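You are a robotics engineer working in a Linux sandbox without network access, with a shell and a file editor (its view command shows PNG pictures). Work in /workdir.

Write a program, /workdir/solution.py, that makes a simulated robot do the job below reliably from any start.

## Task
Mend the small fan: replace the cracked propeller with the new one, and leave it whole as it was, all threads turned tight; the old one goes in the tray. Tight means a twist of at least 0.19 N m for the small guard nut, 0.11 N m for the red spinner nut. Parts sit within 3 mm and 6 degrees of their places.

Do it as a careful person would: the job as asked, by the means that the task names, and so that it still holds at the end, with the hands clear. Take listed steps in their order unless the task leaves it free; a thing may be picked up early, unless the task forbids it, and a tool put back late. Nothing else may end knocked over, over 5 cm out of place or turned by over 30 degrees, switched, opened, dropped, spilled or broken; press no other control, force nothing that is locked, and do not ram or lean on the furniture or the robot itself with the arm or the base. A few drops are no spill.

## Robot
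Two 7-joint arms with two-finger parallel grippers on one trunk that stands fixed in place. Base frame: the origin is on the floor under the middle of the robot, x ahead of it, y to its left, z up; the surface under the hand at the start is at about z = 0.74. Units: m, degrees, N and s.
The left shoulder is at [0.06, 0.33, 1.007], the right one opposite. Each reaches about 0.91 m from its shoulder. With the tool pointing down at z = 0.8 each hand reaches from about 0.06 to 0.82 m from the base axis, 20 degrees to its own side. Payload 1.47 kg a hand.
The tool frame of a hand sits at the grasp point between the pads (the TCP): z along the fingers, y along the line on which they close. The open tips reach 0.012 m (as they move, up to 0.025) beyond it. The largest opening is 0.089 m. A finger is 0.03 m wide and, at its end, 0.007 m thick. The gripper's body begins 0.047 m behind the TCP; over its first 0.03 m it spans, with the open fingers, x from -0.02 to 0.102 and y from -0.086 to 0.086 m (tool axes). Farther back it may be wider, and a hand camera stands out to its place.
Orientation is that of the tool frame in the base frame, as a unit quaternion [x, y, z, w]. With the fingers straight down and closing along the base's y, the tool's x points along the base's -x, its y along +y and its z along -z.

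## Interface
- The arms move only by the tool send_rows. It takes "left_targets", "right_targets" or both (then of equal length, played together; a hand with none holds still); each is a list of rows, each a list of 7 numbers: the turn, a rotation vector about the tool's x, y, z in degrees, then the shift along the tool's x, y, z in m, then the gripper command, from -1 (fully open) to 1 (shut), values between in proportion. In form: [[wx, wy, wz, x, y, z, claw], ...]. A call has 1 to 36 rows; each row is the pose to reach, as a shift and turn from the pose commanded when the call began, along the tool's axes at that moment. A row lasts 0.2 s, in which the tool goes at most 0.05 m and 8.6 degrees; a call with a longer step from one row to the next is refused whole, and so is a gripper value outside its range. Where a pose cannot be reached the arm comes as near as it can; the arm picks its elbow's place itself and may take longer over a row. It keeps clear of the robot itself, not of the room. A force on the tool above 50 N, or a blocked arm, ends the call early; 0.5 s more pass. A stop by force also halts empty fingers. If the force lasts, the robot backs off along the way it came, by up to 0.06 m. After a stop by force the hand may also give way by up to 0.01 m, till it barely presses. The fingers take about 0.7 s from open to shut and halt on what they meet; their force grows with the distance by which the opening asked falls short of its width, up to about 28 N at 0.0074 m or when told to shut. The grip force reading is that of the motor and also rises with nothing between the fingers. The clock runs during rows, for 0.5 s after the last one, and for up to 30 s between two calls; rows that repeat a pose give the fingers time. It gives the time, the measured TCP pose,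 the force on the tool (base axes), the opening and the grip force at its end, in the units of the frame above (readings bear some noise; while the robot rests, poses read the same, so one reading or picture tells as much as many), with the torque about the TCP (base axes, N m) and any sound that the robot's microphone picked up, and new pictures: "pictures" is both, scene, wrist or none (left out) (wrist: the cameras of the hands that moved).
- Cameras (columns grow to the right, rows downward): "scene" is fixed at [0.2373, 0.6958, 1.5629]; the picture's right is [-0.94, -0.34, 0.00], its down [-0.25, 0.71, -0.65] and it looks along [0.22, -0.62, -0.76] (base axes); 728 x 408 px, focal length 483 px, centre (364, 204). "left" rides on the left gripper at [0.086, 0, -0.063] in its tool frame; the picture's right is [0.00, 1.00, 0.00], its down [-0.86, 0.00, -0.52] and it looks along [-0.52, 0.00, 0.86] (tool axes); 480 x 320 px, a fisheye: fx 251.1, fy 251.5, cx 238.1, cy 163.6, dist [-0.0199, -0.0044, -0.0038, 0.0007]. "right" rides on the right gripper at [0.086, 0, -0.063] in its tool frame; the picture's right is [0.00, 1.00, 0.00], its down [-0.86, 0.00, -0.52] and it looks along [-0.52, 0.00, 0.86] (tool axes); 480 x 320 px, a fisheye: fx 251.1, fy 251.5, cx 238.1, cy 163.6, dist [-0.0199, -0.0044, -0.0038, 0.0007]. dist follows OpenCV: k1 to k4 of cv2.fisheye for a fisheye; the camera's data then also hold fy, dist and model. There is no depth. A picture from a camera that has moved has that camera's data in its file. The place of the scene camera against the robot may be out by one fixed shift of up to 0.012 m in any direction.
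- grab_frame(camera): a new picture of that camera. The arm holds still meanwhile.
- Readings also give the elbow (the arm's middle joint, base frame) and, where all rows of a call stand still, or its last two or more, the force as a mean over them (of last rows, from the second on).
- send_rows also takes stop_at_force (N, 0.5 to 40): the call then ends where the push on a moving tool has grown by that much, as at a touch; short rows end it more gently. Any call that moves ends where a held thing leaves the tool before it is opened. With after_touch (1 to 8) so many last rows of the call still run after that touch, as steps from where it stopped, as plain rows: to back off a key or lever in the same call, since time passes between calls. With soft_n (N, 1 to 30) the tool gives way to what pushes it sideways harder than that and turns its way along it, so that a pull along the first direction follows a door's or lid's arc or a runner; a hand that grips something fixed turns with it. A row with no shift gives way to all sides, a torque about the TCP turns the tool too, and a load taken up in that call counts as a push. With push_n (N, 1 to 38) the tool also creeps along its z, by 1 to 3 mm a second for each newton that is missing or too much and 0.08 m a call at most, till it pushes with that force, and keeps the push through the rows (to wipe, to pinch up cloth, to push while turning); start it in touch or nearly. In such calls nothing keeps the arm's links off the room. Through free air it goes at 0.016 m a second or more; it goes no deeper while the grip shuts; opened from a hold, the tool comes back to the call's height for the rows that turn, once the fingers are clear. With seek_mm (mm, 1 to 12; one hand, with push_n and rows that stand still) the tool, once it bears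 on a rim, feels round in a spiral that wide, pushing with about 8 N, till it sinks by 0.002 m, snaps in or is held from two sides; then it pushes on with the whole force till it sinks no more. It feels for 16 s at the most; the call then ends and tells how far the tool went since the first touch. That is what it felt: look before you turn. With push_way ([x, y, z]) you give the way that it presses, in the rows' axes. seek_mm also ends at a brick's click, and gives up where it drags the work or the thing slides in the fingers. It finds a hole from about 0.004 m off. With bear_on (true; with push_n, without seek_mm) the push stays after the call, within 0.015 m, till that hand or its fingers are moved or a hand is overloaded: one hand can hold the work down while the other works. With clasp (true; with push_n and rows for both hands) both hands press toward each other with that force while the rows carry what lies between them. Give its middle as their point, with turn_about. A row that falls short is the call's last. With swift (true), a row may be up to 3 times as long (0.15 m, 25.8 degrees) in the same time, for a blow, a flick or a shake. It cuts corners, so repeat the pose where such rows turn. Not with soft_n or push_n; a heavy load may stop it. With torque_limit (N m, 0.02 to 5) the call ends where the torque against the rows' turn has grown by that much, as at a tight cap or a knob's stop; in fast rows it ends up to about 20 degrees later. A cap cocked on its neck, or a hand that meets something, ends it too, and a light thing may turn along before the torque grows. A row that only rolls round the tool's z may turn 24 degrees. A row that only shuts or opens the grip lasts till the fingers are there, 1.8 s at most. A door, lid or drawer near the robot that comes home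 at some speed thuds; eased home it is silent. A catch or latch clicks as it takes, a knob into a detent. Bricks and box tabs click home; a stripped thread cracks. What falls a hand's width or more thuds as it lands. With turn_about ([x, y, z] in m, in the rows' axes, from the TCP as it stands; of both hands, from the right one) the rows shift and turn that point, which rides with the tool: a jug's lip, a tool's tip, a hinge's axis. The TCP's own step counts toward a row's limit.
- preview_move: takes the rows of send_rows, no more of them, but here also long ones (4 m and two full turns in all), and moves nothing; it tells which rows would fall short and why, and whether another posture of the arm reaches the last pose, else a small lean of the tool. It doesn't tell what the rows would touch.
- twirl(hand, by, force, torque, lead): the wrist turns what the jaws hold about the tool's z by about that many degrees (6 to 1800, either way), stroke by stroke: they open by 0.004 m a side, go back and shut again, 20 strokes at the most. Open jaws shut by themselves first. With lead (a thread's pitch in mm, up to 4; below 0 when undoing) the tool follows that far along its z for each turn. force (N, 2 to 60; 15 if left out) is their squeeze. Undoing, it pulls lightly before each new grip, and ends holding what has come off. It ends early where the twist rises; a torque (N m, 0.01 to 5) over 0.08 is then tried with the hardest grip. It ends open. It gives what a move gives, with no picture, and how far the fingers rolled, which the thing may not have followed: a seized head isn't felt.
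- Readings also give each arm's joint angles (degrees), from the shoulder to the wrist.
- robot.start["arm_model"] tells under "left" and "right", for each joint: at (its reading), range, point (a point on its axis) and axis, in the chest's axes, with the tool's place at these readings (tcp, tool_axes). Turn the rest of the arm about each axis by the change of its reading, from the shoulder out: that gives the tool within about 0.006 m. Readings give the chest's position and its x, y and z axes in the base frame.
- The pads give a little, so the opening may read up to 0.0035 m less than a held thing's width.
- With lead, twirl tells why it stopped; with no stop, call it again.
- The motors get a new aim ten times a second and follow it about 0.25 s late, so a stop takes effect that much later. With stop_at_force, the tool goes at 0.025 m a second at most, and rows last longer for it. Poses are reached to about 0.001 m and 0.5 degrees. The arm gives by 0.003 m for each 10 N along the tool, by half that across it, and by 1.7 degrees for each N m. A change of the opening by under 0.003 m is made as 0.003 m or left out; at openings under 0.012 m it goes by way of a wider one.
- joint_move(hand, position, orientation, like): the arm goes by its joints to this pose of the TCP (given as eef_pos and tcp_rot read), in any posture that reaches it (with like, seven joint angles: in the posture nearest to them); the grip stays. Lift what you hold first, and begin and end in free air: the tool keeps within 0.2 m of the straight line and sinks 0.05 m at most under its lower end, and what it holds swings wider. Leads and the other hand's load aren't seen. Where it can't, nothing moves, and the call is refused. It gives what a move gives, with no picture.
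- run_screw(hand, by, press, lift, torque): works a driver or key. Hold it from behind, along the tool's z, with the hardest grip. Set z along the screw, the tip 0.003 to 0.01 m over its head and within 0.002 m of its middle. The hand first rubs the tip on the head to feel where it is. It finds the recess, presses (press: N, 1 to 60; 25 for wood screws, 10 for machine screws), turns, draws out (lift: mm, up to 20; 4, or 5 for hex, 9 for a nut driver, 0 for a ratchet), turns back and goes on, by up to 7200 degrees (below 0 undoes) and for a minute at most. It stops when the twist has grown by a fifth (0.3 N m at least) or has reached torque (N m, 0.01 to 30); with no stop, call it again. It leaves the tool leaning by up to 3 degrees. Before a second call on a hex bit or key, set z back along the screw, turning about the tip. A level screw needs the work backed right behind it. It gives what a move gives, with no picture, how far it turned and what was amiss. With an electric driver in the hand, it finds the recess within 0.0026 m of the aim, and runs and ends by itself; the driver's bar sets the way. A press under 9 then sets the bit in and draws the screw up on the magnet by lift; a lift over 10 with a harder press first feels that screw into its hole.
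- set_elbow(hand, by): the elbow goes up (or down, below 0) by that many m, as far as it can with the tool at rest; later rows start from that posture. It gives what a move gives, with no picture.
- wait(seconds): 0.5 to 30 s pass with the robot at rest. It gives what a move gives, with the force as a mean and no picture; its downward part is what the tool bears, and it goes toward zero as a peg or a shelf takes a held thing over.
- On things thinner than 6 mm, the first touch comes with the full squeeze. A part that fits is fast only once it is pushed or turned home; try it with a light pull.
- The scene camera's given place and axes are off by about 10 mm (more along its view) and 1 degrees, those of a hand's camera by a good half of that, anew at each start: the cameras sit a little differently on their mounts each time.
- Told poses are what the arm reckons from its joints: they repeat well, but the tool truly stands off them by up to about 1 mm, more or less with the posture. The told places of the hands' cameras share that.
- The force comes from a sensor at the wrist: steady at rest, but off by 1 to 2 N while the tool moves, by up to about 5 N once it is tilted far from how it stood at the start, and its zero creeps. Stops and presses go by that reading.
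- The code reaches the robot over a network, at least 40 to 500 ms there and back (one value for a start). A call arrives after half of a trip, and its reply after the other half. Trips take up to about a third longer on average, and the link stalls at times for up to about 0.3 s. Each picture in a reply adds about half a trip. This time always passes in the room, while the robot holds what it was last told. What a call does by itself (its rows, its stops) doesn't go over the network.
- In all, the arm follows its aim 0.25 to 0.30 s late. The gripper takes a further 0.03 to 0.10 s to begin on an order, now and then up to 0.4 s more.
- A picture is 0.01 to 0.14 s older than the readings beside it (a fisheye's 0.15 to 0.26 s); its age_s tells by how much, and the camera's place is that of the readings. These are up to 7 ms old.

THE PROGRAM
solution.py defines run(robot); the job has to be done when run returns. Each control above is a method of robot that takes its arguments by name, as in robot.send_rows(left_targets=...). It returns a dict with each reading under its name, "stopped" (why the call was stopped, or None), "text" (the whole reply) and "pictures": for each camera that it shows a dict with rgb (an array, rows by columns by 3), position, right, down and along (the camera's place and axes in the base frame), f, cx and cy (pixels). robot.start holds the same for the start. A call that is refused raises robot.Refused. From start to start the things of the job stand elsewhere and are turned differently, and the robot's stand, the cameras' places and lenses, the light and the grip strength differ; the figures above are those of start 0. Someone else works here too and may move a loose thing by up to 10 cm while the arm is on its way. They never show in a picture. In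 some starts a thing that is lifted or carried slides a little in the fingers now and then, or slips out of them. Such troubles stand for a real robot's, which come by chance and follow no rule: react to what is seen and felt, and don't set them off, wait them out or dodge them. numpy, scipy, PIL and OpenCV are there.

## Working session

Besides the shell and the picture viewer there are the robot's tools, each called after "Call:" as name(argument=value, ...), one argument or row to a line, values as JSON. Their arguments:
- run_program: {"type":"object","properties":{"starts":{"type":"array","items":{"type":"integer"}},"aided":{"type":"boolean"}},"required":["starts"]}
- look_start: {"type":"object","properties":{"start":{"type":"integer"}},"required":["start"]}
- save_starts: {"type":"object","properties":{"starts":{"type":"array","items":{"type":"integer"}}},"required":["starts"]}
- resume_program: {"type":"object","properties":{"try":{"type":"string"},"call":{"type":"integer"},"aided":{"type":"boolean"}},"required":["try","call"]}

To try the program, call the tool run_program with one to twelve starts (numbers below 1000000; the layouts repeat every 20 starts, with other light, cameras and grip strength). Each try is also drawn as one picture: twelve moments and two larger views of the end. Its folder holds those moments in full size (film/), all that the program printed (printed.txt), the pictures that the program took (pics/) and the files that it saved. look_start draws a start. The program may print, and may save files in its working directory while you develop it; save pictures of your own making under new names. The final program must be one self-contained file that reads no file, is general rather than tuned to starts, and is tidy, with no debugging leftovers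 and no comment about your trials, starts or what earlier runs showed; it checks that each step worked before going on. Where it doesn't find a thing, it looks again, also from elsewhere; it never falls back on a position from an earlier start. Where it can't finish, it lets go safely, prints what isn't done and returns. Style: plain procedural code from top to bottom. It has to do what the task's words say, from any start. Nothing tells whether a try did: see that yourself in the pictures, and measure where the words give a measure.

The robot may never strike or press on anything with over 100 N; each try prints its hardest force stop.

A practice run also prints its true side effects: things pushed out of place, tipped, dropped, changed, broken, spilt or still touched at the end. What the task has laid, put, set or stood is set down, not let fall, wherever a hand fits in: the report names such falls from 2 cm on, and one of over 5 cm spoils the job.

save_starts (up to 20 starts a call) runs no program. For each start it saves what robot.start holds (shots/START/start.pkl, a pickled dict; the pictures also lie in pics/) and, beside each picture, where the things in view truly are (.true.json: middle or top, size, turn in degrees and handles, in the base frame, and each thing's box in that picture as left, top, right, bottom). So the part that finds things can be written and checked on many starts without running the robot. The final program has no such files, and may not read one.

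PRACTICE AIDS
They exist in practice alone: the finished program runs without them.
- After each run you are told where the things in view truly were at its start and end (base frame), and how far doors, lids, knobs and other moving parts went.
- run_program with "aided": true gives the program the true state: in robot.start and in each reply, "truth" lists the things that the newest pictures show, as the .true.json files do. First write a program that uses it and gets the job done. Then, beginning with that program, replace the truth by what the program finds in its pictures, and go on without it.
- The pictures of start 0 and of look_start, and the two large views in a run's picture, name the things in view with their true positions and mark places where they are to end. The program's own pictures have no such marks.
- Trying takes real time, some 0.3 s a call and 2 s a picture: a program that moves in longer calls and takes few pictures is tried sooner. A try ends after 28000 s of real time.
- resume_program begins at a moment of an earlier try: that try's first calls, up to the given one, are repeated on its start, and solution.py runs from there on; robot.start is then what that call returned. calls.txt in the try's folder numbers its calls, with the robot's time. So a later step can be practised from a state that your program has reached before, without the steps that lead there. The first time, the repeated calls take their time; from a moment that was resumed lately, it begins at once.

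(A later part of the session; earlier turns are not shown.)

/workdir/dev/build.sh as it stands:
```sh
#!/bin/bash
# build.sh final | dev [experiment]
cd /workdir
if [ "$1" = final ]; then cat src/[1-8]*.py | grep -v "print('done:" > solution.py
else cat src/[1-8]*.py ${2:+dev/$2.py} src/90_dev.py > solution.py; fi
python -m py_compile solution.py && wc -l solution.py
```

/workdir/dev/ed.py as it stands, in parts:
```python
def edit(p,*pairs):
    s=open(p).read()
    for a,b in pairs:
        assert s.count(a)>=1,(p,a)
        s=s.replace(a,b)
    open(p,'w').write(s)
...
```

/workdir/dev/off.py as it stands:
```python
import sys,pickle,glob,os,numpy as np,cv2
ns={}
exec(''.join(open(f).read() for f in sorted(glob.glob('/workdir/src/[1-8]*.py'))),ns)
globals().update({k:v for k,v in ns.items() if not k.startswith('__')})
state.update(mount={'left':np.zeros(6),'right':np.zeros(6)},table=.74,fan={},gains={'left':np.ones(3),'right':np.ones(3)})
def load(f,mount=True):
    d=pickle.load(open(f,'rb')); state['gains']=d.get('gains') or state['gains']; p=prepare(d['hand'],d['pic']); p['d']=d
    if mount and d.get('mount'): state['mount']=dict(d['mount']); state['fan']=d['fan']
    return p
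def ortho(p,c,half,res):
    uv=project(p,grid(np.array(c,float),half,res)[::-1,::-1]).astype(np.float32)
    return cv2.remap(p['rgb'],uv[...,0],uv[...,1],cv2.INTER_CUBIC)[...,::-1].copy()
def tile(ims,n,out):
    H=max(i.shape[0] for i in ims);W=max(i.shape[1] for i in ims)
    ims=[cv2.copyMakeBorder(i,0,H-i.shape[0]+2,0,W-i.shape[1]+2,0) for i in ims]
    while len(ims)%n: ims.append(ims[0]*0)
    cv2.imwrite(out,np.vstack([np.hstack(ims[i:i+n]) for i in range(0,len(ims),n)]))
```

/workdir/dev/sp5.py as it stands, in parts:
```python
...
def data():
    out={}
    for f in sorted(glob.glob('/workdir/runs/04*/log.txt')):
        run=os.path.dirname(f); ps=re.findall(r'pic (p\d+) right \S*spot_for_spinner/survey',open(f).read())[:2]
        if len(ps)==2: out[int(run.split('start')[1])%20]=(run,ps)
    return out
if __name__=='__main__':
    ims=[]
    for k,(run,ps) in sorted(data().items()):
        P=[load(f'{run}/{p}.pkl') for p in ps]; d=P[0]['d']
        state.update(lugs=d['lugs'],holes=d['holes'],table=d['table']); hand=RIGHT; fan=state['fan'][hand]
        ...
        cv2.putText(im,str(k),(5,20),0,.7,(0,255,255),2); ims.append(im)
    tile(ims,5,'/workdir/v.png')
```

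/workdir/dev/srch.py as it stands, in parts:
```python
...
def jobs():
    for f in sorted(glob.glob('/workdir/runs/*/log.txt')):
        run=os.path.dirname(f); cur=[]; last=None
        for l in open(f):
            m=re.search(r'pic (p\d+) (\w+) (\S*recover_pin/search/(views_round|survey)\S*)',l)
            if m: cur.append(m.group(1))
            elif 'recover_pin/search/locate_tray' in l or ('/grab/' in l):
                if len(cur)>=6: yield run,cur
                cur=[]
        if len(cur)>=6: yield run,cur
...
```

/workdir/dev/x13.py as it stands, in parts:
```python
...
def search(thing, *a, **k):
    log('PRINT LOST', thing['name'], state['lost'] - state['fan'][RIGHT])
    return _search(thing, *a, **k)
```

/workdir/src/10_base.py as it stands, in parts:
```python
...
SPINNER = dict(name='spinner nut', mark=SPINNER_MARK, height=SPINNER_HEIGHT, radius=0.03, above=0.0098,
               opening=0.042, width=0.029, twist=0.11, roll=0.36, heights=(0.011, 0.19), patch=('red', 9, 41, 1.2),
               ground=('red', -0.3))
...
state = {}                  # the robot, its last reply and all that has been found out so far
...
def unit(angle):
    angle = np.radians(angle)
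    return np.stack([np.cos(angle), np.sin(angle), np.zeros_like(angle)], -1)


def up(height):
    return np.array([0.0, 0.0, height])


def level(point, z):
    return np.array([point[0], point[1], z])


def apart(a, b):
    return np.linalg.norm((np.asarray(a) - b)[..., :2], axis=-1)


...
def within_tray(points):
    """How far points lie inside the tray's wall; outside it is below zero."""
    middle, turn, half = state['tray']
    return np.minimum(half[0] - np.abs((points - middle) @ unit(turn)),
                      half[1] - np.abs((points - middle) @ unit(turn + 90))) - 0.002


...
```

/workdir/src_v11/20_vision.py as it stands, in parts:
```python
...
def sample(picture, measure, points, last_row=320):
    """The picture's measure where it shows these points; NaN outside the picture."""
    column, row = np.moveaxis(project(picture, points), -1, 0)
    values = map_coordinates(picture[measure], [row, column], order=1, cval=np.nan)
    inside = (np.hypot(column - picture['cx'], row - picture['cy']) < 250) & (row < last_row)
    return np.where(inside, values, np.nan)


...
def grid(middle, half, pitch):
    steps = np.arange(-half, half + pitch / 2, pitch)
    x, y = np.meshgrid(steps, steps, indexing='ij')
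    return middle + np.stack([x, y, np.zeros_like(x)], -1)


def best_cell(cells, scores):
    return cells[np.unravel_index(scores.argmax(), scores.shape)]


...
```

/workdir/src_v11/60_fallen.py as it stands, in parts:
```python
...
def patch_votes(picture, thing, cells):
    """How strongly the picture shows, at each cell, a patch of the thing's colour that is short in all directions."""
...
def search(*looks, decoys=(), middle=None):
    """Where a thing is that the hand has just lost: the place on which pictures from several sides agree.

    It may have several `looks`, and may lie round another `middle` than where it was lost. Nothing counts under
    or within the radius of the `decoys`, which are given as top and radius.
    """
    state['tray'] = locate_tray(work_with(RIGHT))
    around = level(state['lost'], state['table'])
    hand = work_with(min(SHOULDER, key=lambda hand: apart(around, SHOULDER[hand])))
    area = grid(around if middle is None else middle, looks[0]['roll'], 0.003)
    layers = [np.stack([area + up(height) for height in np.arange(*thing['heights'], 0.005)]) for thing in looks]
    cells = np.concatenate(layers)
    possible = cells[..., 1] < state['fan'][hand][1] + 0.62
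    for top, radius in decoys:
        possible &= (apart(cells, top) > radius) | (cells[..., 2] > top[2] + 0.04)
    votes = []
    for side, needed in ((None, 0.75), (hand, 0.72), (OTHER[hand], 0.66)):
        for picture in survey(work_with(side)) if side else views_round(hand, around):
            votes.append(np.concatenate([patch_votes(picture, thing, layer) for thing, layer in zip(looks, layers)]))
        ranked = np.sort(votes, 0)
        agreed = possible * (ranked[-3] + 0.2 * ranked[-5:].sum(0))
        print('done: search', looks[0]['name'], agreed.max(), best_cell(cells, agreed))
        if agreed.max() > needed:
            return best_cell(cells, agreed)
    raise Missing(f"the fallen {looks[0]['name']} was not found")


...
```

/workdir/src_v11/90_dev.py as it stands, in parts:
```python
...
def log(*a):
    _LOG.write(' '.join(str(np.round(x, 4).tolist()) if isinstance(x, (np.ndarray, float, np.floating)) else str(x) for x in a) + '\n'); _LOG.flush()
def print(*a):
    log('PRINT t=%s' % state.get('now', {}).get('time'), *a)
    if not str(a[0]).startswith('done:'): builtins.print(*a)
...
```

```bash
cd /workdir && for s in 205 216 212 210 215 219 220 203; do echo "== $s"; grep -h "PRINT" runs/052_start$s/log.txt | grep -i "LOST\|search" | cut -c1-110 | head -9; done; cd dev; cat > sp6.py <<'EOF'
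from off import *
import re
def searches(run):
    cur=[]
    for l in open(run+'/log.txt'):
        m=re.search(r'pic (p\d+) (\w+) (\S*recover_spinner/search/(views_round|survey)\S*)',l)
        if m: cur.append(m.group(1))
        elif 'LOST' in l or '/grab/' in l:
            if len(cur)>=6: yield cur
            cur=[]
    if len(cur)>=6: yield cur
def truth(P):
    T=[t for p in P for t in (p['d'].get('truth') or []) if 'spinner' in t['name']]
    return np.array(T[-1]['centre']) if T else None
if __name__=='__main__':
    ims=[]
    for s in (205,216,212,210):
        run=f'/workdir/runs/052_start{s}'; S=list(searches(run)); ps=S[1] if s==216 else S[0]
        P=[load(f'{run}/{p}.pkl') for p in ps]; c=truth(P); print(s,c)
        if c is None: continue
        for p in P[:6]:
            ims.append(ortho(p,c,.07,.0007))
            print('  ',[(m,np.round(np.nanmedian(sample(p,m,c+up(.006)+.006*unit(np.arange(0,360,45)))),2),np.round(np.nanmedian(sample(p,m,c+.03*unit(np.arange(0,360,45)))),2)) for m in ('red','dark','warm')].__repr__().replace('np.float32','').replace('np.float64',''))
    tile(ims,6,'/workdir/v.png')
EOF
python sp6.py 2>/dev/null
```

```text
== 205
PRINT LOST spinner nut [0.0016, -0.3119, 0.2173]
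PRINT t=512.9 done: search spinner nut 0.4066999852657318 [0.5553, -0.2096, 0.7506]
PRINT t=528.7 done: search spinner nut 0.4521999955177307 [0.5553, -0.2096, 0.7506]
PRINT t=542.9 done: search spinner nut 0.4521999955177307 [0.5553, -0.2096, 0.7506]
PRINT LOST spinner nut [0.0016, -0.3119, 0.2173]
PRINT t=638.2 done: search spinner nut 0.0860000029206276 [0.5313, -0.2336, 0.7506]
PRINT t=653.9 done: search spinner nut 0.12210000306367874 [0.5343, -0.2336, 0.7506]
PRINT t=667.0 done: search spinner nut 0.1281999945640564 [0.5103, -0.2396, 0.7756]
== 216
PRINT LOST pin [-0.1596, -0.2155, 0.0893]
PRINT t=278.9 done: search pin 0.7573000192642212 [0.3482, -0.1713, 0.7615]
PRINT LOST pin [-0.1387, -0.4735, 0.0679]
PRINT t=402.2 done: search pin 1.811900019645691 [0.3691, -0.4713, 0.7465]
PRINT LOST spinner nut [-0.0253, -0.2854, 0.2146]
PRINT t=835.8 done: search spinner nut 0.30730000138282776 [0.4855, -0.1992, 0.7495]
PRINT t=853.2 done: search spinner nut 0.328900009393692 [0.4855, -0.1992, 0.7495]
PRINT t=868.5 done: search spinner nut 0.328900009393692 [0.4855, -0.1992, 0.7495]
PRINT LOST spinner nut [-0.0253, -0.2854, 0.2146]
== 212
PRINT LOST spinner nut [-0.0254, -0.2289, 0.2172]
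PRINT t=577.0 done: search spinner nut 0.4526999890804291 [0.5632, -0.3058, 0.7555]
PRINT t=597.0 done: search spinner nut 0.5077000260353088 [0.5632, -0.3058, 0.7555]
PRINT t=614.4 done: search spinner nut 0.5077000260353088 [0.5632, -0.3058, 0.7555]
PRINT LOST cracked propeller [0.0383, -0.2503, 0.1004]
PRINT t=701.3 done: search cracked propeller 1.2419999837875366 [0.5979, -0.2662, 0.7795]
PRINT LOST cracked propeller [0.0382, -0.25, 0.0992]
PRINT t=821.8 done: search cracked propeller 1.3525999784469604 [0.5948, -0.2689, 0.7795]
PRINT LOST cracked propeller [0.0367, -0.2515, 0.0972]
== 210
PRINT LOST spinner nut [-0.0068, -0.1959, 0.2164]
PRINT t=525.2 done: search spinner nut 0.3188999891281128 [0.4338, -0.1245, 0.7503]
PRINT t=542.2 done: search spinner nut 0.3621000051498413 [0.4368, -0.1245, 0.7503]
PRINT t=557.1 done: search spinner nut 0.3621000051498413 [0.4368, -0.1245, 0.7503]
PRINT LOST spinner nut [-0.0068, -0.1959, 0.2164]
PRINT t=662.5 done: search spinner nut 0.43130001425743103 [0.4338, -0.1245, 0.7603]
PRINT t=679.3 done: search spinner nut 0.5008999705314636 [0.4338, -0.1275, 0.7603]
PRINT t=694.4 done: search spinner nut 0.5008999705314636 [0.4338, -0.1275, 0.7603]
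== 215
PRINT LOST spinner nut [-0.0167, -0.1741, 0.2151]
PRINT t=555.3 done: search spinner nut 1.1460000276565552 [0.5945, -0.0559, 0.8651]
PRINT LOST spinner nut [-0.0167, -0.1741, 0.2151]
PRINT t=661.8 done: search spinner nut 0.8848000168800354 [0.5855, -0.1999, 0.7601]
PRINT LOST spinner nut [-0.1041, -0.4891, 0.1558]
PRINT t=946.7 done: search spinner nut 1.2714999914169312 [0.4921, -0.4519, 0.7501]
== 219
PRINT LOST spinner nut [-0.0154, -0.2013, 0.2151]
PRINT t=522.1 done: search spinner nut 1.1973999738693237 [0.4753, -0.1406, 0.7553]
PRINT LOST spinner nut [-0.0698, -0.2576, 0.2168]
PRINT t=916.8 done: search spinner nut 0.9244999885559082 [0.3219, -0.1309, 0.7503]
== 220
PRINT LOST spinner nut [-0.0402, -0.4316, 0.2146]
PRINT t=527.1 done: search spinner nut 0.5218999981880188 [0.4175, -0.4364, 0.7496]
PRINT t=543.5 done: search spinner nut 0.5953999757766724 [0.4175, -0.4364, 0.7546]
PRINT t=557.9 done: search spinner nut 0.5953999757766724 [0.4175, -0.4364, 0.7546]
PRINT LOST spinner nut [-0.0402, -0.4316, 0.2146]
PRINT t=658.9 done: search spinner nut 0.6200000047683716 [0.4175, -0.4394, 0.7496]
PRINT t=675.7 done: search spinner nut 0.6741999983787537 [0.4175, -0.4364, 0.7546]
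PRINT t=689.9 done: search spinner nut 0.6741999983787537 [0.4175, -0.4364, 0.7546]
PRINT LOST spinner nut [0.1386, -0.3111, 0.215]
== 203
PRINT LOST spinner nut [-0.0026, -0.0433, 0.2144]
PRINT t=548.9 done: search spinner nut 1.458299994468689 [0.4139, -0.0548, 0.8699]
PRINT LOST spinner nut [-0.0026, -0.0433, 0.2144]
PRINT t=672.3 done: search spinner nut 1.5987000465393066 [0.4379, -0.0098, 0.8449]
PRINT LOST spinner nut [-0.1045, -0.3602, 0.2142]
PRINT t=967.7 done: search spinner nut 1.222100019454956 [0.339, -0.3117, 0.7549]
```

View /workdir/v.png

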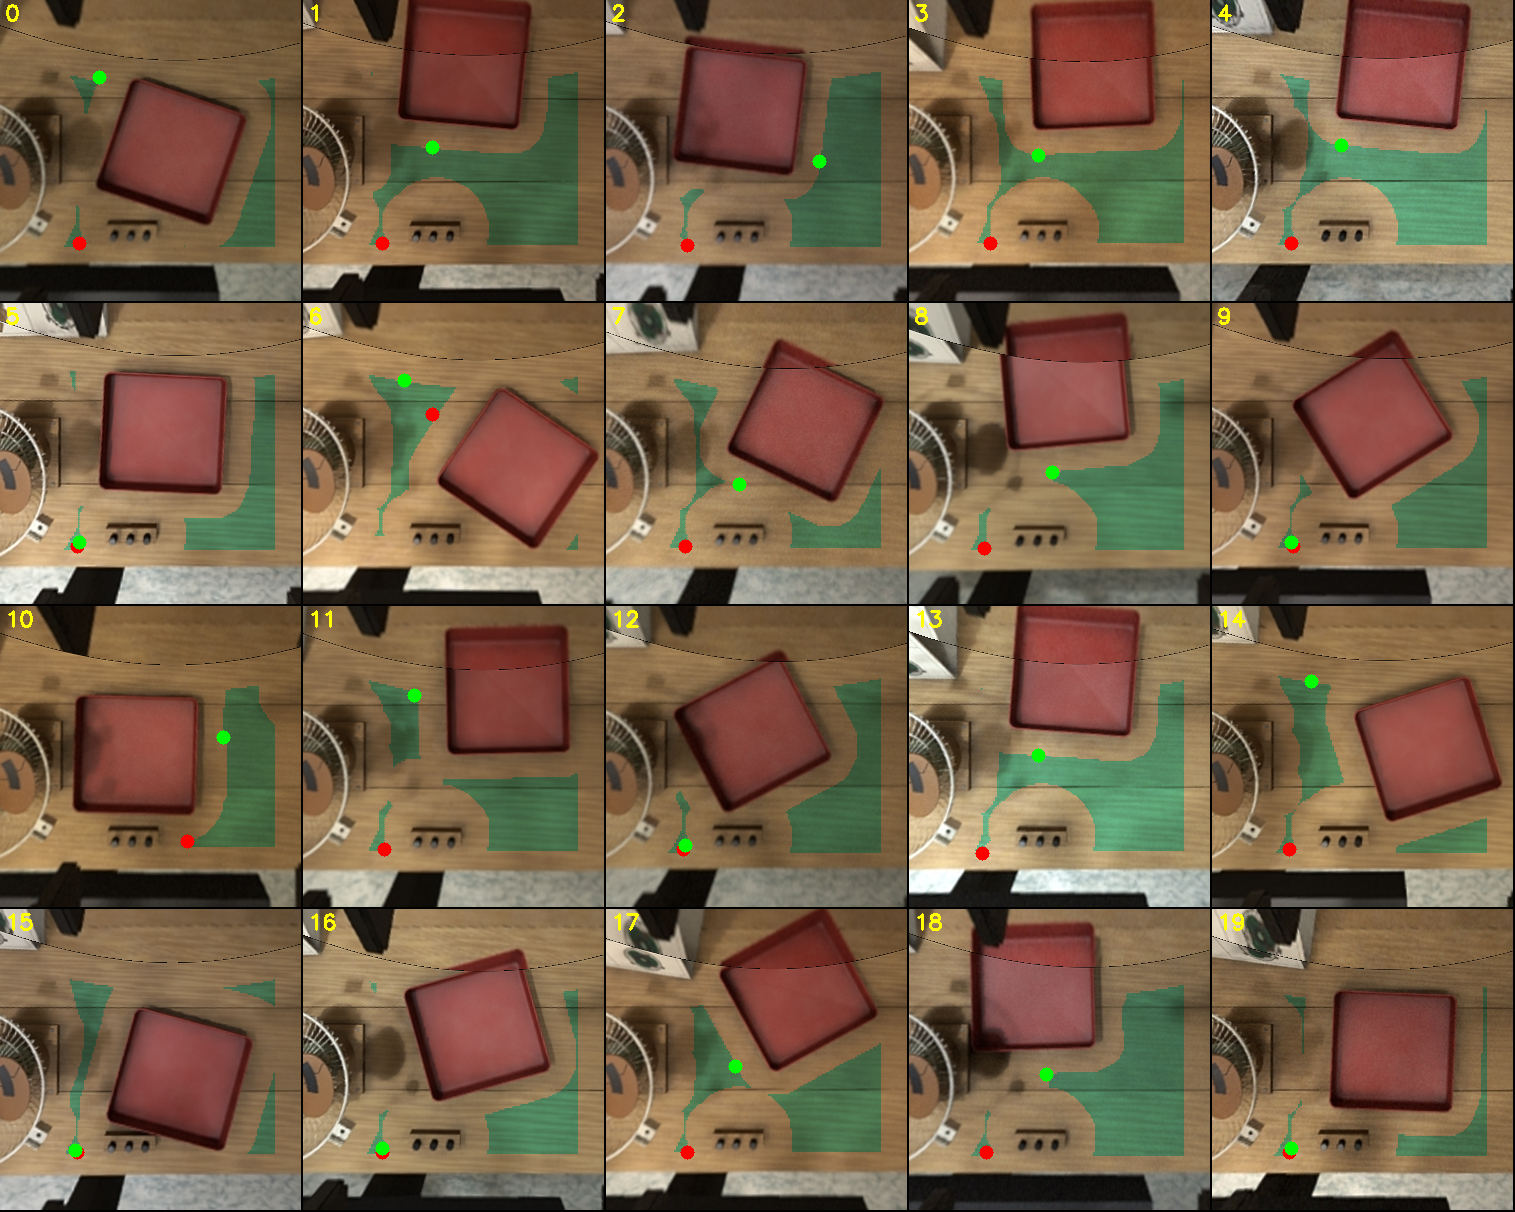

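```bash
cd /workdir/dev && python sp6.py 2>&1 | tail -4 | cut -c1-200; cat > sp7.py <<'EOF'
from sp6 import *
from multiprocessing import Pool
def peaks(cells,a,n=2):
    a=a.copy(); out=[]
    for _ in range(n):
        c=best_cell(cells,a); out.append((round(float(a.max()),2),np.round(c,3).tolist())); a[apart(cells,c)<.035]=0
    return out
def one(job):
    run,ps=job
    try: P=[load(f'{run}/{p}.pkl') for p in ps[:10]]
    except Exception: return
    d=P[0]['d']
    if d.get('tray') is None: return
    state['tray']=d['tray']
    cells=np.stack([grid(level(d['tray'][0],d['table']+h),.2,.003) for h in np.arange(.011,.19,.005)])
    V=[patch_votes(p,SPINNER,cells) for p in P]; r=np.sort(V,0); a=r[-3]+.2*r[-5:].sum(0)
    inside=(within_tray(cells)>0.008)&(cells[...,2]<d['table']+.022)
    return run.split('/')[-1],len(P),'old' if 'cracked propeller' in (d.get('at') or {}) else '---',peaks(cells,a*inside)
if __name__=='__main__':
    J=[(os.path.dirname(f),ps) for f in sorted(glob.glob('/workdir/runs/*/log.txt')) for ps in list(searches(os.path.dirname(f)))[:3]]
    with Pool(4) as pool:
        for r in pool.imap(one,J[-44:]):
            if r: print(*r)
EOF
timeout 560 python sp7.py
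```

```text
  File "/workdir/dev/sp6.py", line 18, in <module>
    run=f'/workdir/runs/052_start{s}'; S=list(searches(run)); ps=S[1] if s==216 else S[0]
                                                                                     ~^^^
IndexError: list index out of range
041_start214 6 old [(0.06, [0.536, -0.553, 0.75]), (0.06, [0.512, -0.421, 0.75])]
042_start225 6 old [(0.1, [0.653, -0.301, 0.75]), (0.07, [0.665, -0.178, 0.755])]
042_start228 6 old [(0.08, [0.599, -0.348, 0.76]), (0.05, [0.605, -0.207, 0.755])]
044_start325 6 old [(0.07, [0.649, -0.299, 0.75]), (0.07, [0.664, -0.176, 0.755])]
044_start325 6 old [(0.07, [0.645, -0.301, 0.75]), (0.06, [0.66, -0.181, 0.75])]
```

```bash
cd /workdir/dev && sed -i 's#recover_spinner/search/(views_round#recover_spinner/(?:search/)+(views_round#; s#ps=S\[1\] if s==216 else S\[0\]#ps=S[0]#' sp6.py && timeout 500 python sp7.py; python sp6.py 2>/dev/null | cut -c1-120
```

```text
036_start201 6 old [(0.07, [0.671, -0.166, 0.75]), (0.06, [0.716, -0.28, 0.76])]
036_start204 6 old [(0.09, [0.632, -0.421, 0.76]), (0.08, [0.71, -0.322, 0.75])]
036_start204 10 old [(0.1, [0.642, -0.433, 0.75]), (0.09, [0.78, -0.424, 0.76])]
036_start204 10 old [(0.1, [0.781, -0.424, 0.76]), (0.09, [0.64, -0.427, 0.76])]
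036_start205 6 --- [(0.04, [0.564, -0.18, 0.751]), (0.03, [0.657, -0.207, 0.751])]
040_start209 10 --- [(0.07, [0.536, -0.209, 0.75]), (0.05, [0.443, -0.359, 0.75])]
040_start209 6 old [(0.11, [0.536, -0.21, 0.75]), (0.06, [0.596, -0.378, 0.755])]
040_start209 10 old [(0.12, [0.593, -0.384, 0.75]), (0.08, [0.428, -0.369, 0.75])]
040_start210 6 --- [(0.04, [0.524, -0.137, 0.75]), (0.03, [0.383, -0.167, 0.75])]
040_start210 6 old [(0.13, [0.544, -0.2, 0.75]), (0.07, [0.427, -0.128, 0.75])]
040_start210 6 old [(0.09, [0.524, -0.092, 0.75]), (0.07, [0.545, -0.203, 0.75])]
040_start211 6 --- [(0.03, [0.649, -0.206, 0.755]), (0.03, [0.736, -0.311, 0.75])]
040_start211 6 old [(0.05, [0.625, -0.193, 0.76]), (0.05, [0.646, -0.382, 0.76])]
040_start211 6 old [(0.04, [0.613, -0.19, 0.75]), (0.03, [0.754, -0.238, 0.75])]
040_start212 6 --- [(0.04, [0.675, -0.274, 0.751]), (0.03, [0.537, -0.223, 0.751])]
040_start212 6 old [(0.07, [0.627, -0.188, 0.761]), (0.06, [0.513, -0.287, 0.751])]
041_start214 6 old [(0.06, [0.536, -0.553, 0.75]), (0.06, [0.512, -0.421, 0.75])]
042_start225 6 old [(0.1, [0.653, -0.301, 0.75]), (0.07, [0.665, -0.178, 0.755])]
042_start228 6 old [(0.08, [0.599, -0.348, 0.76]), (0.05, [0.605, -0.207, 0.755])]
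044_start325 6 old [(0.07, [0.649, -0.299, 0.75]), (0.07, [0.664, -0.176, 0.755])]
044_start325 6 old [(0.07, [0.645, -0.301, 0.75]), (0.06, [0.66, -0.181, 0.75])]
052_start203 6 --- [(0.04, [0.576, -0.224, 0.75]), (0.04, [0.543, -0.263, 0.75])]
052_start203 6 old [(0.14, [0.542, -0.314, 0.755]), (0.1, [0.677, -0.317, 0.75])]
052_start203 6 old [(0.05, [0.684, -0.323, 0.75]), (0.04, [0.531, -0.323, 0.755])]
052_start205 10 --- [(0.45, [0.555, -0.211, 0.756]), (0.05, [0.663, -0.208, 0.751])]
052_start205 10 old [(0.12, [0.534, -0.232, 0.751]), (0.06, [0.657, -0.304, 0.751])]
052_start210 10 --- [(0.36, [0.434, -0.126, 0.755]), (0.03, [0.389, -0.228, 0.75])]
052_start210 10 old [(0.5, [0.434, -0.126, 0.76]), (0.11, [0.545, -0.201, 0.75])]
052_start212 10 --- [(0.51, [0.565, -0.304, 0.756]), (0.04, [0.553, -0.337, 0.751])]
052_start212 10 old [(0.12, [0.526, -0.287, 0.761]), (0.05, [0.622, -0.179, 0.751])]
052_start215 6 --- [(0.03, [0.628, -0.343, 0.75]), (0.02, [0.52, -0.247, 0.755])]
052_start215 6 old [(0.89, [0.587, -0.199, 0.76]), (0.07, [0.65, -0.241, 0.75])]
052_start215 6 old [(0.09, [0.65, -0.241, 0.75]), (0.06, [0.473, -0.337, 0.75])]
052_start216 10 --- [(0.33, [0.483, -0.2, 0.755]), (0.04, [0.483, -0.266, 0.75])]
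052_start216 10 old [(0.45, [0.484, -0.197, 0.75]), (0.08, [0.502, -0.368, 0.75])]
052_start219 6 --- [(0.03, [0.589, -0.288, 0.75]), (0.03, [0.463, -0.321, 0.75])]
052_start219 6 old [(0.07, [0.446, -0.402, 0.75]), (0.06, [0.596, -0.327, 0.76])]
052_start220 10 --- [(0.6, [0.418, -0.439, 0.75]), (0.03, [0.499, -0.43, 0.75])]
052_start220 10 old [(0.67, [0.418, -0.438, 0.75]), (0.09, [0.439, -0.291, 0.75])]
052_start220 6 old [(0.06, [0.44, -0.283, 0.75]), (0.04, [0.413, -0.433, 0.755])]
205 [ 0.557 -0.206  0.753]
   [('red', (0.92), (0.68)), ('dark', (-5.8), (-5.57)), ('warm', (0.96), (0.73))]
   [('red', (1.18), (0.84)), ('dark', (-5.7), (-5.51)), ('warm', (1.25), (0.92))]
   [('red', (0.77), (0.6)), ('dark', (-5.87), (-5.59)), ('warm', (0.78), (0.63))]
   [('red', (0.91), (0.72)), ('dark', (-5.67), (-5.44)), ('warm', (0.94), (0.77))]
   [('red', (1.29), (0.92)), ('dark', (-5.62), (-5.42)), ('warm', (1.36), (1.0))]
   [('red', (1.07), (0.76)), ('dark', (-5.71), (-5.53)), ('warm', (1.12), (0.82))]
216 [ 0.482 -0.195  0.753]
   [('red', (0.95), (0.63)), ('dark', (-5.94), (-5.66)), ('warm', (1.0), (0.72))]
   [('red', (1.09), (0.81)), ('dark', (-5.9), (-5.65)), ('warm', (1.16), (0.89))]
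   [('red', (0.52), (0.59)), ('dark', (-6.27), (-5.42)), ('warm', (0.54), (0.64))]
   [('red', (0.75), (0.67)), ('dark', (-6.05), (-5.63)), ('warm', (0.78), (0.73))]
   [('red', (1.21), (0.89)), ('dark', (-5.91), (-5.74)), ('warm', (1.28), (0.98))]
   [('red', (0.85), (0.71)), ('dark', (-6.06), (-5.51)), ('warm', (0.89), (0.76))]
212 [ 0.562 -0.304  0.753]
   [('red', (0.79), (0.66)), ('dark', (-5.71), (-5.46)), ('warm', (0.84), (0.73))]
   [('red', (1.25), (0.85)), ('dark', (-5.5), (-5.32)), ('warm', (1.33), (0.94))]
   [('red', (0.95), (0.69)), ('dark', (-5.7), (-5.51)), ('warm', (1.01), (0.77))]
   [('red', (1.07), (0.79)), ('dark', (-5.6), (-5.43)), ('warm', (1.13), (0.87))]
   [('red', (1.32), (0.92)), ('dark', (-5.46), (-5.27)), ('warm', (1.41), (1.02))]
   [('red', (1.17), (0.81)), ('dark', (-5.39), (-5.23)), ('warm', (1.24), (0.9))]
210 [ 0.434 -0.122  0.753]
   [('red', (0.97), (0.76)), ('dark', (-5.81), (-5.51)), ('warm', (1.01), (0.84))]
   [('red', (1.16), (0.8)), ('dark', (-5.81), (-5.67)), ('warm', (1.22), (0.87))]
   [('red', (0.71), (0.62)), ('dark', (-5.92), (-5.58)), ('warm', (0.73), (0.68))]
   [('red', (0.88), (0.69)), ('dark', (-5.94), (-5.6)), ('warm', (0.9), (0.77))]
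   [('red', (1.25), (0.91)), ('dark', (-5.76), (-5.48)), ('warm', (1.31), (1.0))]
   [('red', (0.97), (0.71)), ('dark', (-5.92), (-5.63)), ('warm', (1.0), (0.77))]
```

```bash
cd /workdir && cat > /tmp/e_tray.py <<'EOF'
import sys; sys.path.insert(0,'/workdir/dev')
from ed import *
edit('/workdir/src/60_fallen.py',
 ("""    or within the radius of the `decoys`, which are given as top and radius.
""","""    or within the radius of the `decoys`, which are given as top and radius. The red nut shows faintly in the red tray.
"""),
 ("""    possible = cells[..., 1] < state['fan'][hand][1] + 0.62
    for top, radius in decoys:
        possible &= (apart(cells, top) > radius) | (cells[..., 2] > top[2] + 0.04)
""","""    faint = (SPINNER in looks) & (within_tray(cells) > 0.008) & (cells[..., 2] < state['table'] + 0.022)
    weights = np.where(faint, 3, 1) * (cells[..., 1] < state['fan'][hand][1] + 0.62)
    for top, radius in decoys:
        weights *= (apart(cells, top) > radius) | (cells[..., 2] > top[2] + 0.04)
"""),
 ("agreed = possible * (","agreed = weights * ("))
EOF
python /tmp/e_tray.py && dev/build.sh dev x13 && awk 'length>120' src/[1-8]*.py | wc -l
```

```text
1958 solution.py
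0
```

Call:
run_program(
  starts=[205,216,212,210,222,209,220,215],
  aided=true,
)

```text
start 205: the program ran to its end; ended at 1018 s after 445 calls; force stops 0; side effects: none; picture: runs/053_start205/film.png
truly, at the start (base frame, m): new propeller middle [0.587, 0.399, 0.757], turned -84.0 degrees; small front guard middle [0.565, 0.03, 0.9], turned -90.0 degrees; small rear guard middle [0.565, 0.03, 0.855], turned -90.0 degrees; red spinner nut middle [0.555, 0.03, 0.9], turned -90.0 degrees; black guard pin middle [0.682, 0.03, 0.876], turned -90.0 degrees; black guard pin middle [0.491, 0.14, 0.876], turned -90.0 degrees; black guard pin middle [0.491, -0.08, 0.876], turned -90.0 degrees; cracked propeller middle [0.555, 0.02, 0.874], turned -90.0 degrees; guard scrap top [0.6, -0.248, 0.744], turned -93.0 degrees
truly, at the end (base frame, m): new propeller middle [0.587, 0.399, 0.757], turned -84.0 degrees; small front guard middle [0.447, 0.276, 0.77], turned -90.0 degrees; small rear guard middle [0.565, 0.03, 0.855], turned -90.0 degrees; small guard nut middle [0.555, 0.03, 0.842], turned -90.0 degrees; red spinner nut middle [0.677, -0.247, 0.761], turned 19.0 degrees; black guard pin middle [0.395, -0.152, 0.757], turned 180.0 degrees; black guard pin middle [0.394, -0.186, 0.757], turned -120.0 degrees; black guard pin middle [0.395, -0.217, 0.757], turned -60.0 degrees; cracked propeller middle [0.555, 0.02, 0.874], turned -90.0 degrees; guard scrap top [0.567, -0.182, 0.81], turned 103.0 degrees; rubber cord bush middle [0.485, 0.72, 0.755], turned -90.0 degrees; red fibre washer middle [0.41, 0.78, 0.751], turned -90.0 degrees; yellow cross screwdriver middle [0.619, 0.725, 0.848], turned 83.0 degrees
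the held thing slipped out; trying again
the spinner nut could not be turned upright; trying again
the hand met something on its way; trying again
the tray was not found; trying again
the tray was not found; trying again
the tray was not found; trying again
the tray was not found; trying again
the tray was not found; trying again
the tray was not found; trying again
the tray was not found; trying again
Stopped: too many tries have failed. Not done: take the spinner nut off; lay the cracked propeller in the tray; tighten the guard nut; fit the new propeller; fit and tighten the spinner nut; fit the front guard; press the guard pins home.

start 216: the program ran to its end; ended at 2414 s after 986 calls; force stops 0; side effects: none; picture: runs/053_start216/film.png
truly, at the start (base frame, m): new propeller middle [0.481, 0.244, 0.757], turned -68.0 degrees; small front guard middle [0.515, 0.03, 0.9], turned -90.0 degrees; small rear guard middle [0.515, 0.03, 0.855], turned -90.0 degrees; small guard nut middle [0.505, 0.03, 0.842], turned -90.0 degrees; red spinner nut middle [0.505, 0.03, 0.9], turned -90.0 degrees; black guard pin middle [0.632, 0.03, 0.876], turned -90.0 degrees; black guard pin middle [0.441, 0.14, 0.876], turned -90.0 degrees; black guard pin middle [0.442, -0.08, 0.876], turned -90.0 degrees; cracked propeller middle [0.505, 0.02, 0.874], turned -90.0 degrees; guard scrap top [0.568, -0.268, 0.744], turned -74.0 degrees
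truly, at the end (base frame, m): 
the held thing slipped out; trying again
the fingers came down on the spinner nut; trying again
the fingers came down on the spinner nut; trying again
the fingers came down on the spinner nut; trying again
the spinner nut could not be turned upright; trying again
the fingers came down on the spinner nut; trying again
the spinner nut could not be turned upright; trying again
the fingers came down on the spinner nut; trying again
the spinner nut could not be turned upright; trying again
Stopped: too many tries have failed. Not done: fit and tighten the spinner nut; fit the front guard; press the guard pins home.

start 212: the program ran to its end; ended at 1850 s after 675 calls; force stops 0; side effects: none; picture: runs/053_start212/film.png
truly, at the start (base frame, m): new propeller middle [0.543, 0.301, 0.757], turned -147.0 degrees; small front guard middle [0.565, -0.02, 0.9], turned -90.0 degrees; small rear guard middle [0.565, -0.02, 0.855], turned -90.0 degrees; small guard nut middle [0.555, -0.02, 0.842], turned -90.0 degrees; red spinner nut middle [0.555, -0.02, 0.9], turned -90.0 degrees; black guard pin middle [0.682, -0.02, 0.876], turned -90.0 degrees; black guard pin middle [0.491, 0.09, 0.876], turned -90.0 degrees; black guard pin middle [0.492, -0.13, 0.876], turned -90.0 degrees; cracked propeller middle [0.555, -0.03, 0.874], turned -90.0 degrees; guard scrap top [0.601, -0.266, 0.744], turned -62.0 degrees
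truly, at the end (base frame, m): new propeller middle [0.546, -0.015, 0.874], turned 154.0 degrees; small front guard middle [0.565, -0.02, 0.9], turned -90.0 degrees; small rear guard middle [0.565, -0.02, 0.855], turned -90.0 degrees; small guard nut middle [0.555, -0.02, 0.842], turned -88.0 degrees; red spinner nut middle [0.555, -0.02, 0.9], turned -162.0 degrees; black guard pin middle [0.682, -0.02, 0.875], turned -88.0 degrees; black guard pin middle [0.491, 0.09, 0.876], turned -95.0 degrees; black guard pin middle [0.492, -0.13, 0.876], turned -87.0 degrees; cracked propeller middle [0.588, -0.263, 0.761], turned 142.0 degrees; guard scrap top [0.601, -0.266, 0.744], turned -62.0 degrees; rubber cord bush middle [0.485, 0.67, 0.755], turned -90.0 degrees; red fibre washer middle [0.41, 0.73, 0.751], turned -90.0 degrees; yellow cross screwdriver middle [0.619, 0.675, 0.848], turned 83.0 degrees; grey pivot cap middle [0.485, 0.74, 0.747], turned -90.0 degrees
the held thing slipped out; trying again
the held thing slipped out; trying again
the held thing slipped out; trying again
The fan is mended.

start 210: the program ran to its end; ended at 697 s after 270 calls; force stops 0; side effects: none; picture: runs/053_start210/film.png
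truly, at the start (base frame, m): new propeller middle [0.436, 0.39, 0.757], turned 157.0 degrees; small front guard middle [0.465, 0.03, 0.9], turned -90.0 degrees; small rear guard middle [0.465, 0.03, 0.855], turned -90.0 degrees; small guard nut middle [0.455, 0.03, 0.842], turned -90.0 degrees; red spinner nut middle [0.455, 0.03, 0.9], turned -90.0 degrees; black guard pin middle [0.582, 0.03, 0.876], turned -90.0 degrees; black guard pin middle [0.391, 0.14, 0.876], turned -90.0 degrees; black guard pin middle [0.392, -0.08, 0.876], turned -90.0 degrees; cracked propeller middle [0.455, 0.02, 0.874], turned -90.0 degrees; guard scrap top [0.463, -0.192, 0.744], turned -91.0 degrees
truly, at the end (base frame, m): new propeller middle [0.436, 0.39, 0.757], turned 157.0 degrees; small front guard middle [0.352, 0.584, 0.77], turned -90.0 degrees; small rear guard middle [0.465, 0.03, 0.855], turned -90.0 degrees; small guard nut middle [0.455, 0.03, 0.842], turned -90.0 degrees; red spinner nut middle [0.404, -0.097, 0.753], turned -51.0 degrees; black guard pin middle [0.295, -0.152, 0.757], turned -178.0 degrees; black guard pin middle [0.295, -0.184, 0.757], turned -121.0 degrees; black guard pin middle [0.296, -0.217, 0.757], turned -60.0 degrees; cracked propeller middle [0.48, -0.185, 0.761], turned 55.0 degrees; guard scrap top [0.463, -0.192, 0.744], turned -91.0 degrees; yellow cross screwdriver middle [0.519, 0.725, 0.848], turned 83.0 degrees; rubber cord bush middle [0.385, 0.72, 0.755], turned -90.0 degrees; red fibre washer middle [0.31, 0.78, 0.751], turned -90.0 degrees; grey pivot cap middle [0.385, 0.79, 0.747], turned -90.0 degrees
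the held thing slipped out; trying again
Stopped: the fallen spinner nut was not found. Not done: take the spinner nut off; lay the cracked propeller in the tray; tighten the guard nut; fit the new propeller; fit and tighten the spinner nut; fit the front guard; press the guard pins home.

start 222: the program ran to its end; ended at 1776 s after 687 calls; force stops 0; side effects: none; picture: runs/053_start222/film.png
truly, at the start (base frame, m): new propeller middle [0.535, 0.351, 0.757], turned -134.0 degrees; small front guard middle [0.565, 0.08, 0.9], turned -90.0 degrees; small rear guard middle [0.565, 0.08, 0.855], turned -90.0 degrees; small guard nut middle [0.555, 0.08, 0.842], turned -90.0 degrees; red spinner nut middle [0.555, 0.08, 0.9], turned -90.0 degrees; black guard pin middle [0.682, 0.08, 0.876], turned -90.0 degrees; black guard pin middle [0.491, 0.19, 0.876], turned -90.0 degrees; black guard pin middle [0.492, -0.03, 0.876], turned -90.0 degrees; cracked propeller middle [0.555, 0.07, 0.874], turned -90.0 degrees; guard scrap top [0.639, -0.139, 0.744], turned -97.0 degrees
truly, at the end (base frame, m): new propeller middle [0.546, 0.085, 0.874], turned 152.0 degrees; small front guard middle [0.564, 0.08, 0.9], turned -90.0 degrees; small rear guard middle [0.565, 0.08, 0.855], turned -90.0 degrees; red spinner nut middle [0.555, 0.08, 0.9], turned -69.0 degrees; black guard pin middle [0.682, 0.08, 0.875], turned -92.0 degrees; black guard pin middle [0.491, 0.19, 0.875], turned -91.0 degrees; black guard pin middle [0.492, -0.03, 0.875], turned -90.0 degrees; cracked propeller middle [0.636, -0.145, 0.761], turned 177.0 degrees; guard scrap top [0.639, -0.139, 0.744], turned -97.0 degrees; rubber cord bush middle [0.485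, 0.77, 0.755], turned -90.0 degrees
the held thing slipped out; trying again
the fingers did not get the fallen spinner nut; trying again
the held thing slipped out; trying again
the front guard is not where it was seen; trying again
The fan is mended.

start 209: the program ran to its end; ended at 1358 s after 564 calls; force stops 0; side effects: none; picture: runs/053_start209/film.png
truly, at the start (base frame, m): new propeller middle [0.377, 0.289, 0.757], turned 108.0 degrees; small front guard middle [0.465, -0.07, 0.9], turned -90.0 degrees; small rear guard middle [0.465, -0.07, 0.855], turned -90.0 degrees; small guard nut middle [0.455, -0.07, 0.842], turned -90.0 degrees; red spinner nut middle [0.455, -0.07, 0.9], turned -90.0 degrees; black guard pin middle [0.582, -0.07, 0.876], turned -90.0 degrees; black guard pin middle [0.391, 0.04, 0.876], turned -90.0 degrees; black guard pin middle [0.392, -0.18, 0.876], turned -90.0 degrees; cracked propeller middle [0.455, -0.08, 0.874], turned -90.0 degrees; guard scrap top [0.526, -0.342, 0.744], turned -58.0 degrees
truly, at the end (base frame, m): new propeller middle [0.464, -0.065, 0.874], turned 33.0 degrees; small front guard middle [0.465, -0.07, 0.9], turned -90.0 degrees; small rear guard middle [0.465, -0.07, 0.855], turned -90.0 degrees; red spinner nut middle [0.455, -0.07, 0.9], turned 170.0 degrees; black guard pin middle [0.582, -0.07, 0.876], turned -72.0 degrees; black guard pin middle [0.392, 0.04, 0.876], turned -91.0 degrees; black guard pin middle [0.392, -0.18, 0.876], turned -88.0 degrees; cracked propeller middle [0.513, -0.343, 0.761], turned 148.0 degrees; guard scrap top [0.526, -0.342, 0.744], turned -58.0 degrees; yellow cross screwdriver middle [0.519, 0.625, 0.848],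 turned 83.0 degrees; rubber cord bush middle [0.385, 0.62, 0.755], turned -90.0 degrees; red fibre washer middle [0.31, 0.68, 0.751], turned -90.0 degrees; grey pivot cap middle [0.385, 0.69, 0.747], turned -90.0 degrees; pointer dial middle [0.465, 0.69, 0.751], turned -60.0 degrees; toothed tilt ring middle [0.32, 0.765, 0.744], turned -90.0 degrees; black capacitor middle [0.395, 0.775, 0.755], turned -96.0 degrees
the fingers did not close on the new propeller; trying again
the held thing slipped out; trying again
The fan is mended.

start 220: the program ran to its end; ended at 1485 s after 595 calls; force stops 0; side effects: none; picture: runs/053_start220/film.png
truly, at the start (base frame, m): new propeller middle [0.4, 0.25, 0.757], turned -138.0 degrees; small front guard middle [0.465, -0.07, 0.9], turned -90.0 degrees; small rear guard middle [0.465, -0.07, 0.855], turned -90.0 degrees; small guard nut middle [0.455, -0.07, 0.842], turned -90.0 degrees; red spinner nut middle [0.455, -0.07, 0.9], turned -90.0 degrees; black guard pin middle [0.582, -0.07, 0.876], turned -90.0 degrees; black guard pin middle [0.391, 0.04, 0.876], turned -90.0 degrees; black guard pin middle [0.391, -0.18, 0.876], turned -90.0 degrees; cracked propeller middle [0.455, -0.08, 0.874], turned -90.0 degrees; guard scrap top [0.458, -0.363, 0.744], turned -109.0 degrees; tray middle [0.458, -0.363, 0.755], turned -109.0 degrees
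truly, at the end (base frame, m): new propeller middle [0.446, -0.065, 0.874], turned 147.0 degrees; small front guard middle [0.464, -0.07, 0.9], turned -90.0 degrees; small rear guard middle [0.465, -0.07, 0.855], turned -90.0 degrees; small guard nut middle [0.455, -0.07, 0.842], turned -88.0 degrees; red spinner nut middle [0.455, -0.07, 0.9], turned 112.0 degrees; black guard pin middle [0.582, -0.07, 0.877], turned -90.0 degrees; black guard pin middle [0.392, -0.18, 0.875], turned -90.0 degrees; cracked propeller middle [0.462, -0.364, 0.761], turned 166.0 degrees; guard scrap top [0.458, -0.363, 0.744], turned -109.0 degrees; yellow cross screwdriver middle [0.519, 0.625, 0.848], turned 83.0 degrees; rubber cord bush middle [0.385, 0.62, 0.755], turned -90.0 degrees; red fibre washer middle [0.31, 0.68, 0.751], turned -90.0 degrees; grey pivot cap middle [0.385, 0.69, 0.747], turned -90.0 degrees; pointer dial middle [0.465, 0.69, 0.751], turned -60.0 degrees; tray middle [0.458, -0.363, 0.755], turned -109.0 degrees; toothed tilt ring middle [0.32, 0.765, 0.744], turned -90.0 degrees
the held thing slipped out; trying again
the held thing slipped out; trying again
The fan is mended.

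start 215: the program ran to its end; ended at 1680 s after 659 calls; force stops 0; side effects: none; picture: runs/053_start215/film.png
truly, at the start (base frame, m): new propeller middle [0.687, 0.223, 0.757], turned -95.0 degrees; small front guard middle [0.615, 0.03, 0.9], turned -90.0 degrees; small rear guard middle [0.615, 0.03, 0.855], turned -90.0 degrees; small guard nut middle [0.605, 0.03, 0.842], turned -90.0 degrees; red spinner nut middle [0.605, 0.03, 0.9], turned -90.0 degrees; black guard pin middle [0.732, 0.03, 0.876], turned -90.0 degrees; black guard pin middle [0.541, 0.14, 0.876], turned -90.0 degrees; black guard pin middle [0.542, -0.08, 0.876], turned -90.0 degrees; cracked propeller middle [0.605, 0.02, 0.874], turned -90.0 degrees; guard scrap top [0.574, -0.282, 0.744], turned -105.0 degrees
truly, at the end (base frame, m): new propeller middle [0.604, 0.02, 0.874], turned -94.0 degrees; small front guard middle [0.615, 0.031, 0.9], turned -90.0 degrees; small rear guard middle [0.615, 0.03, 0.855], turned -90.0 degrees; red spinner nut middle [0.605, 0.03, 0.9], turned 47.0 degrees; black guard pin middle [0.732, 0.03, 0.875], turned -87.0 degrees; black guard pin middle [0.541, 0.14, 0.875], turned -91.0 degrees; black guard pin middle [0.542, -0.08, 0.877], turned -88.0 degrees; cracked propeller middle [0.563, -0.291, 0.761], turned -160.0 degrees; guard scrap top [0.576, -0.282, 0.744], turned -105.0 degrees; rubber cord bush middle [0.535, 0.72, 0.755], turned -90.0 degrees; red fibre washer middle [0.46, 0.78, 0.751], turned -90.0 degrees
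the held thing slipped out; trying again
the held thing slipped out; trying again
The fan is mended.
```

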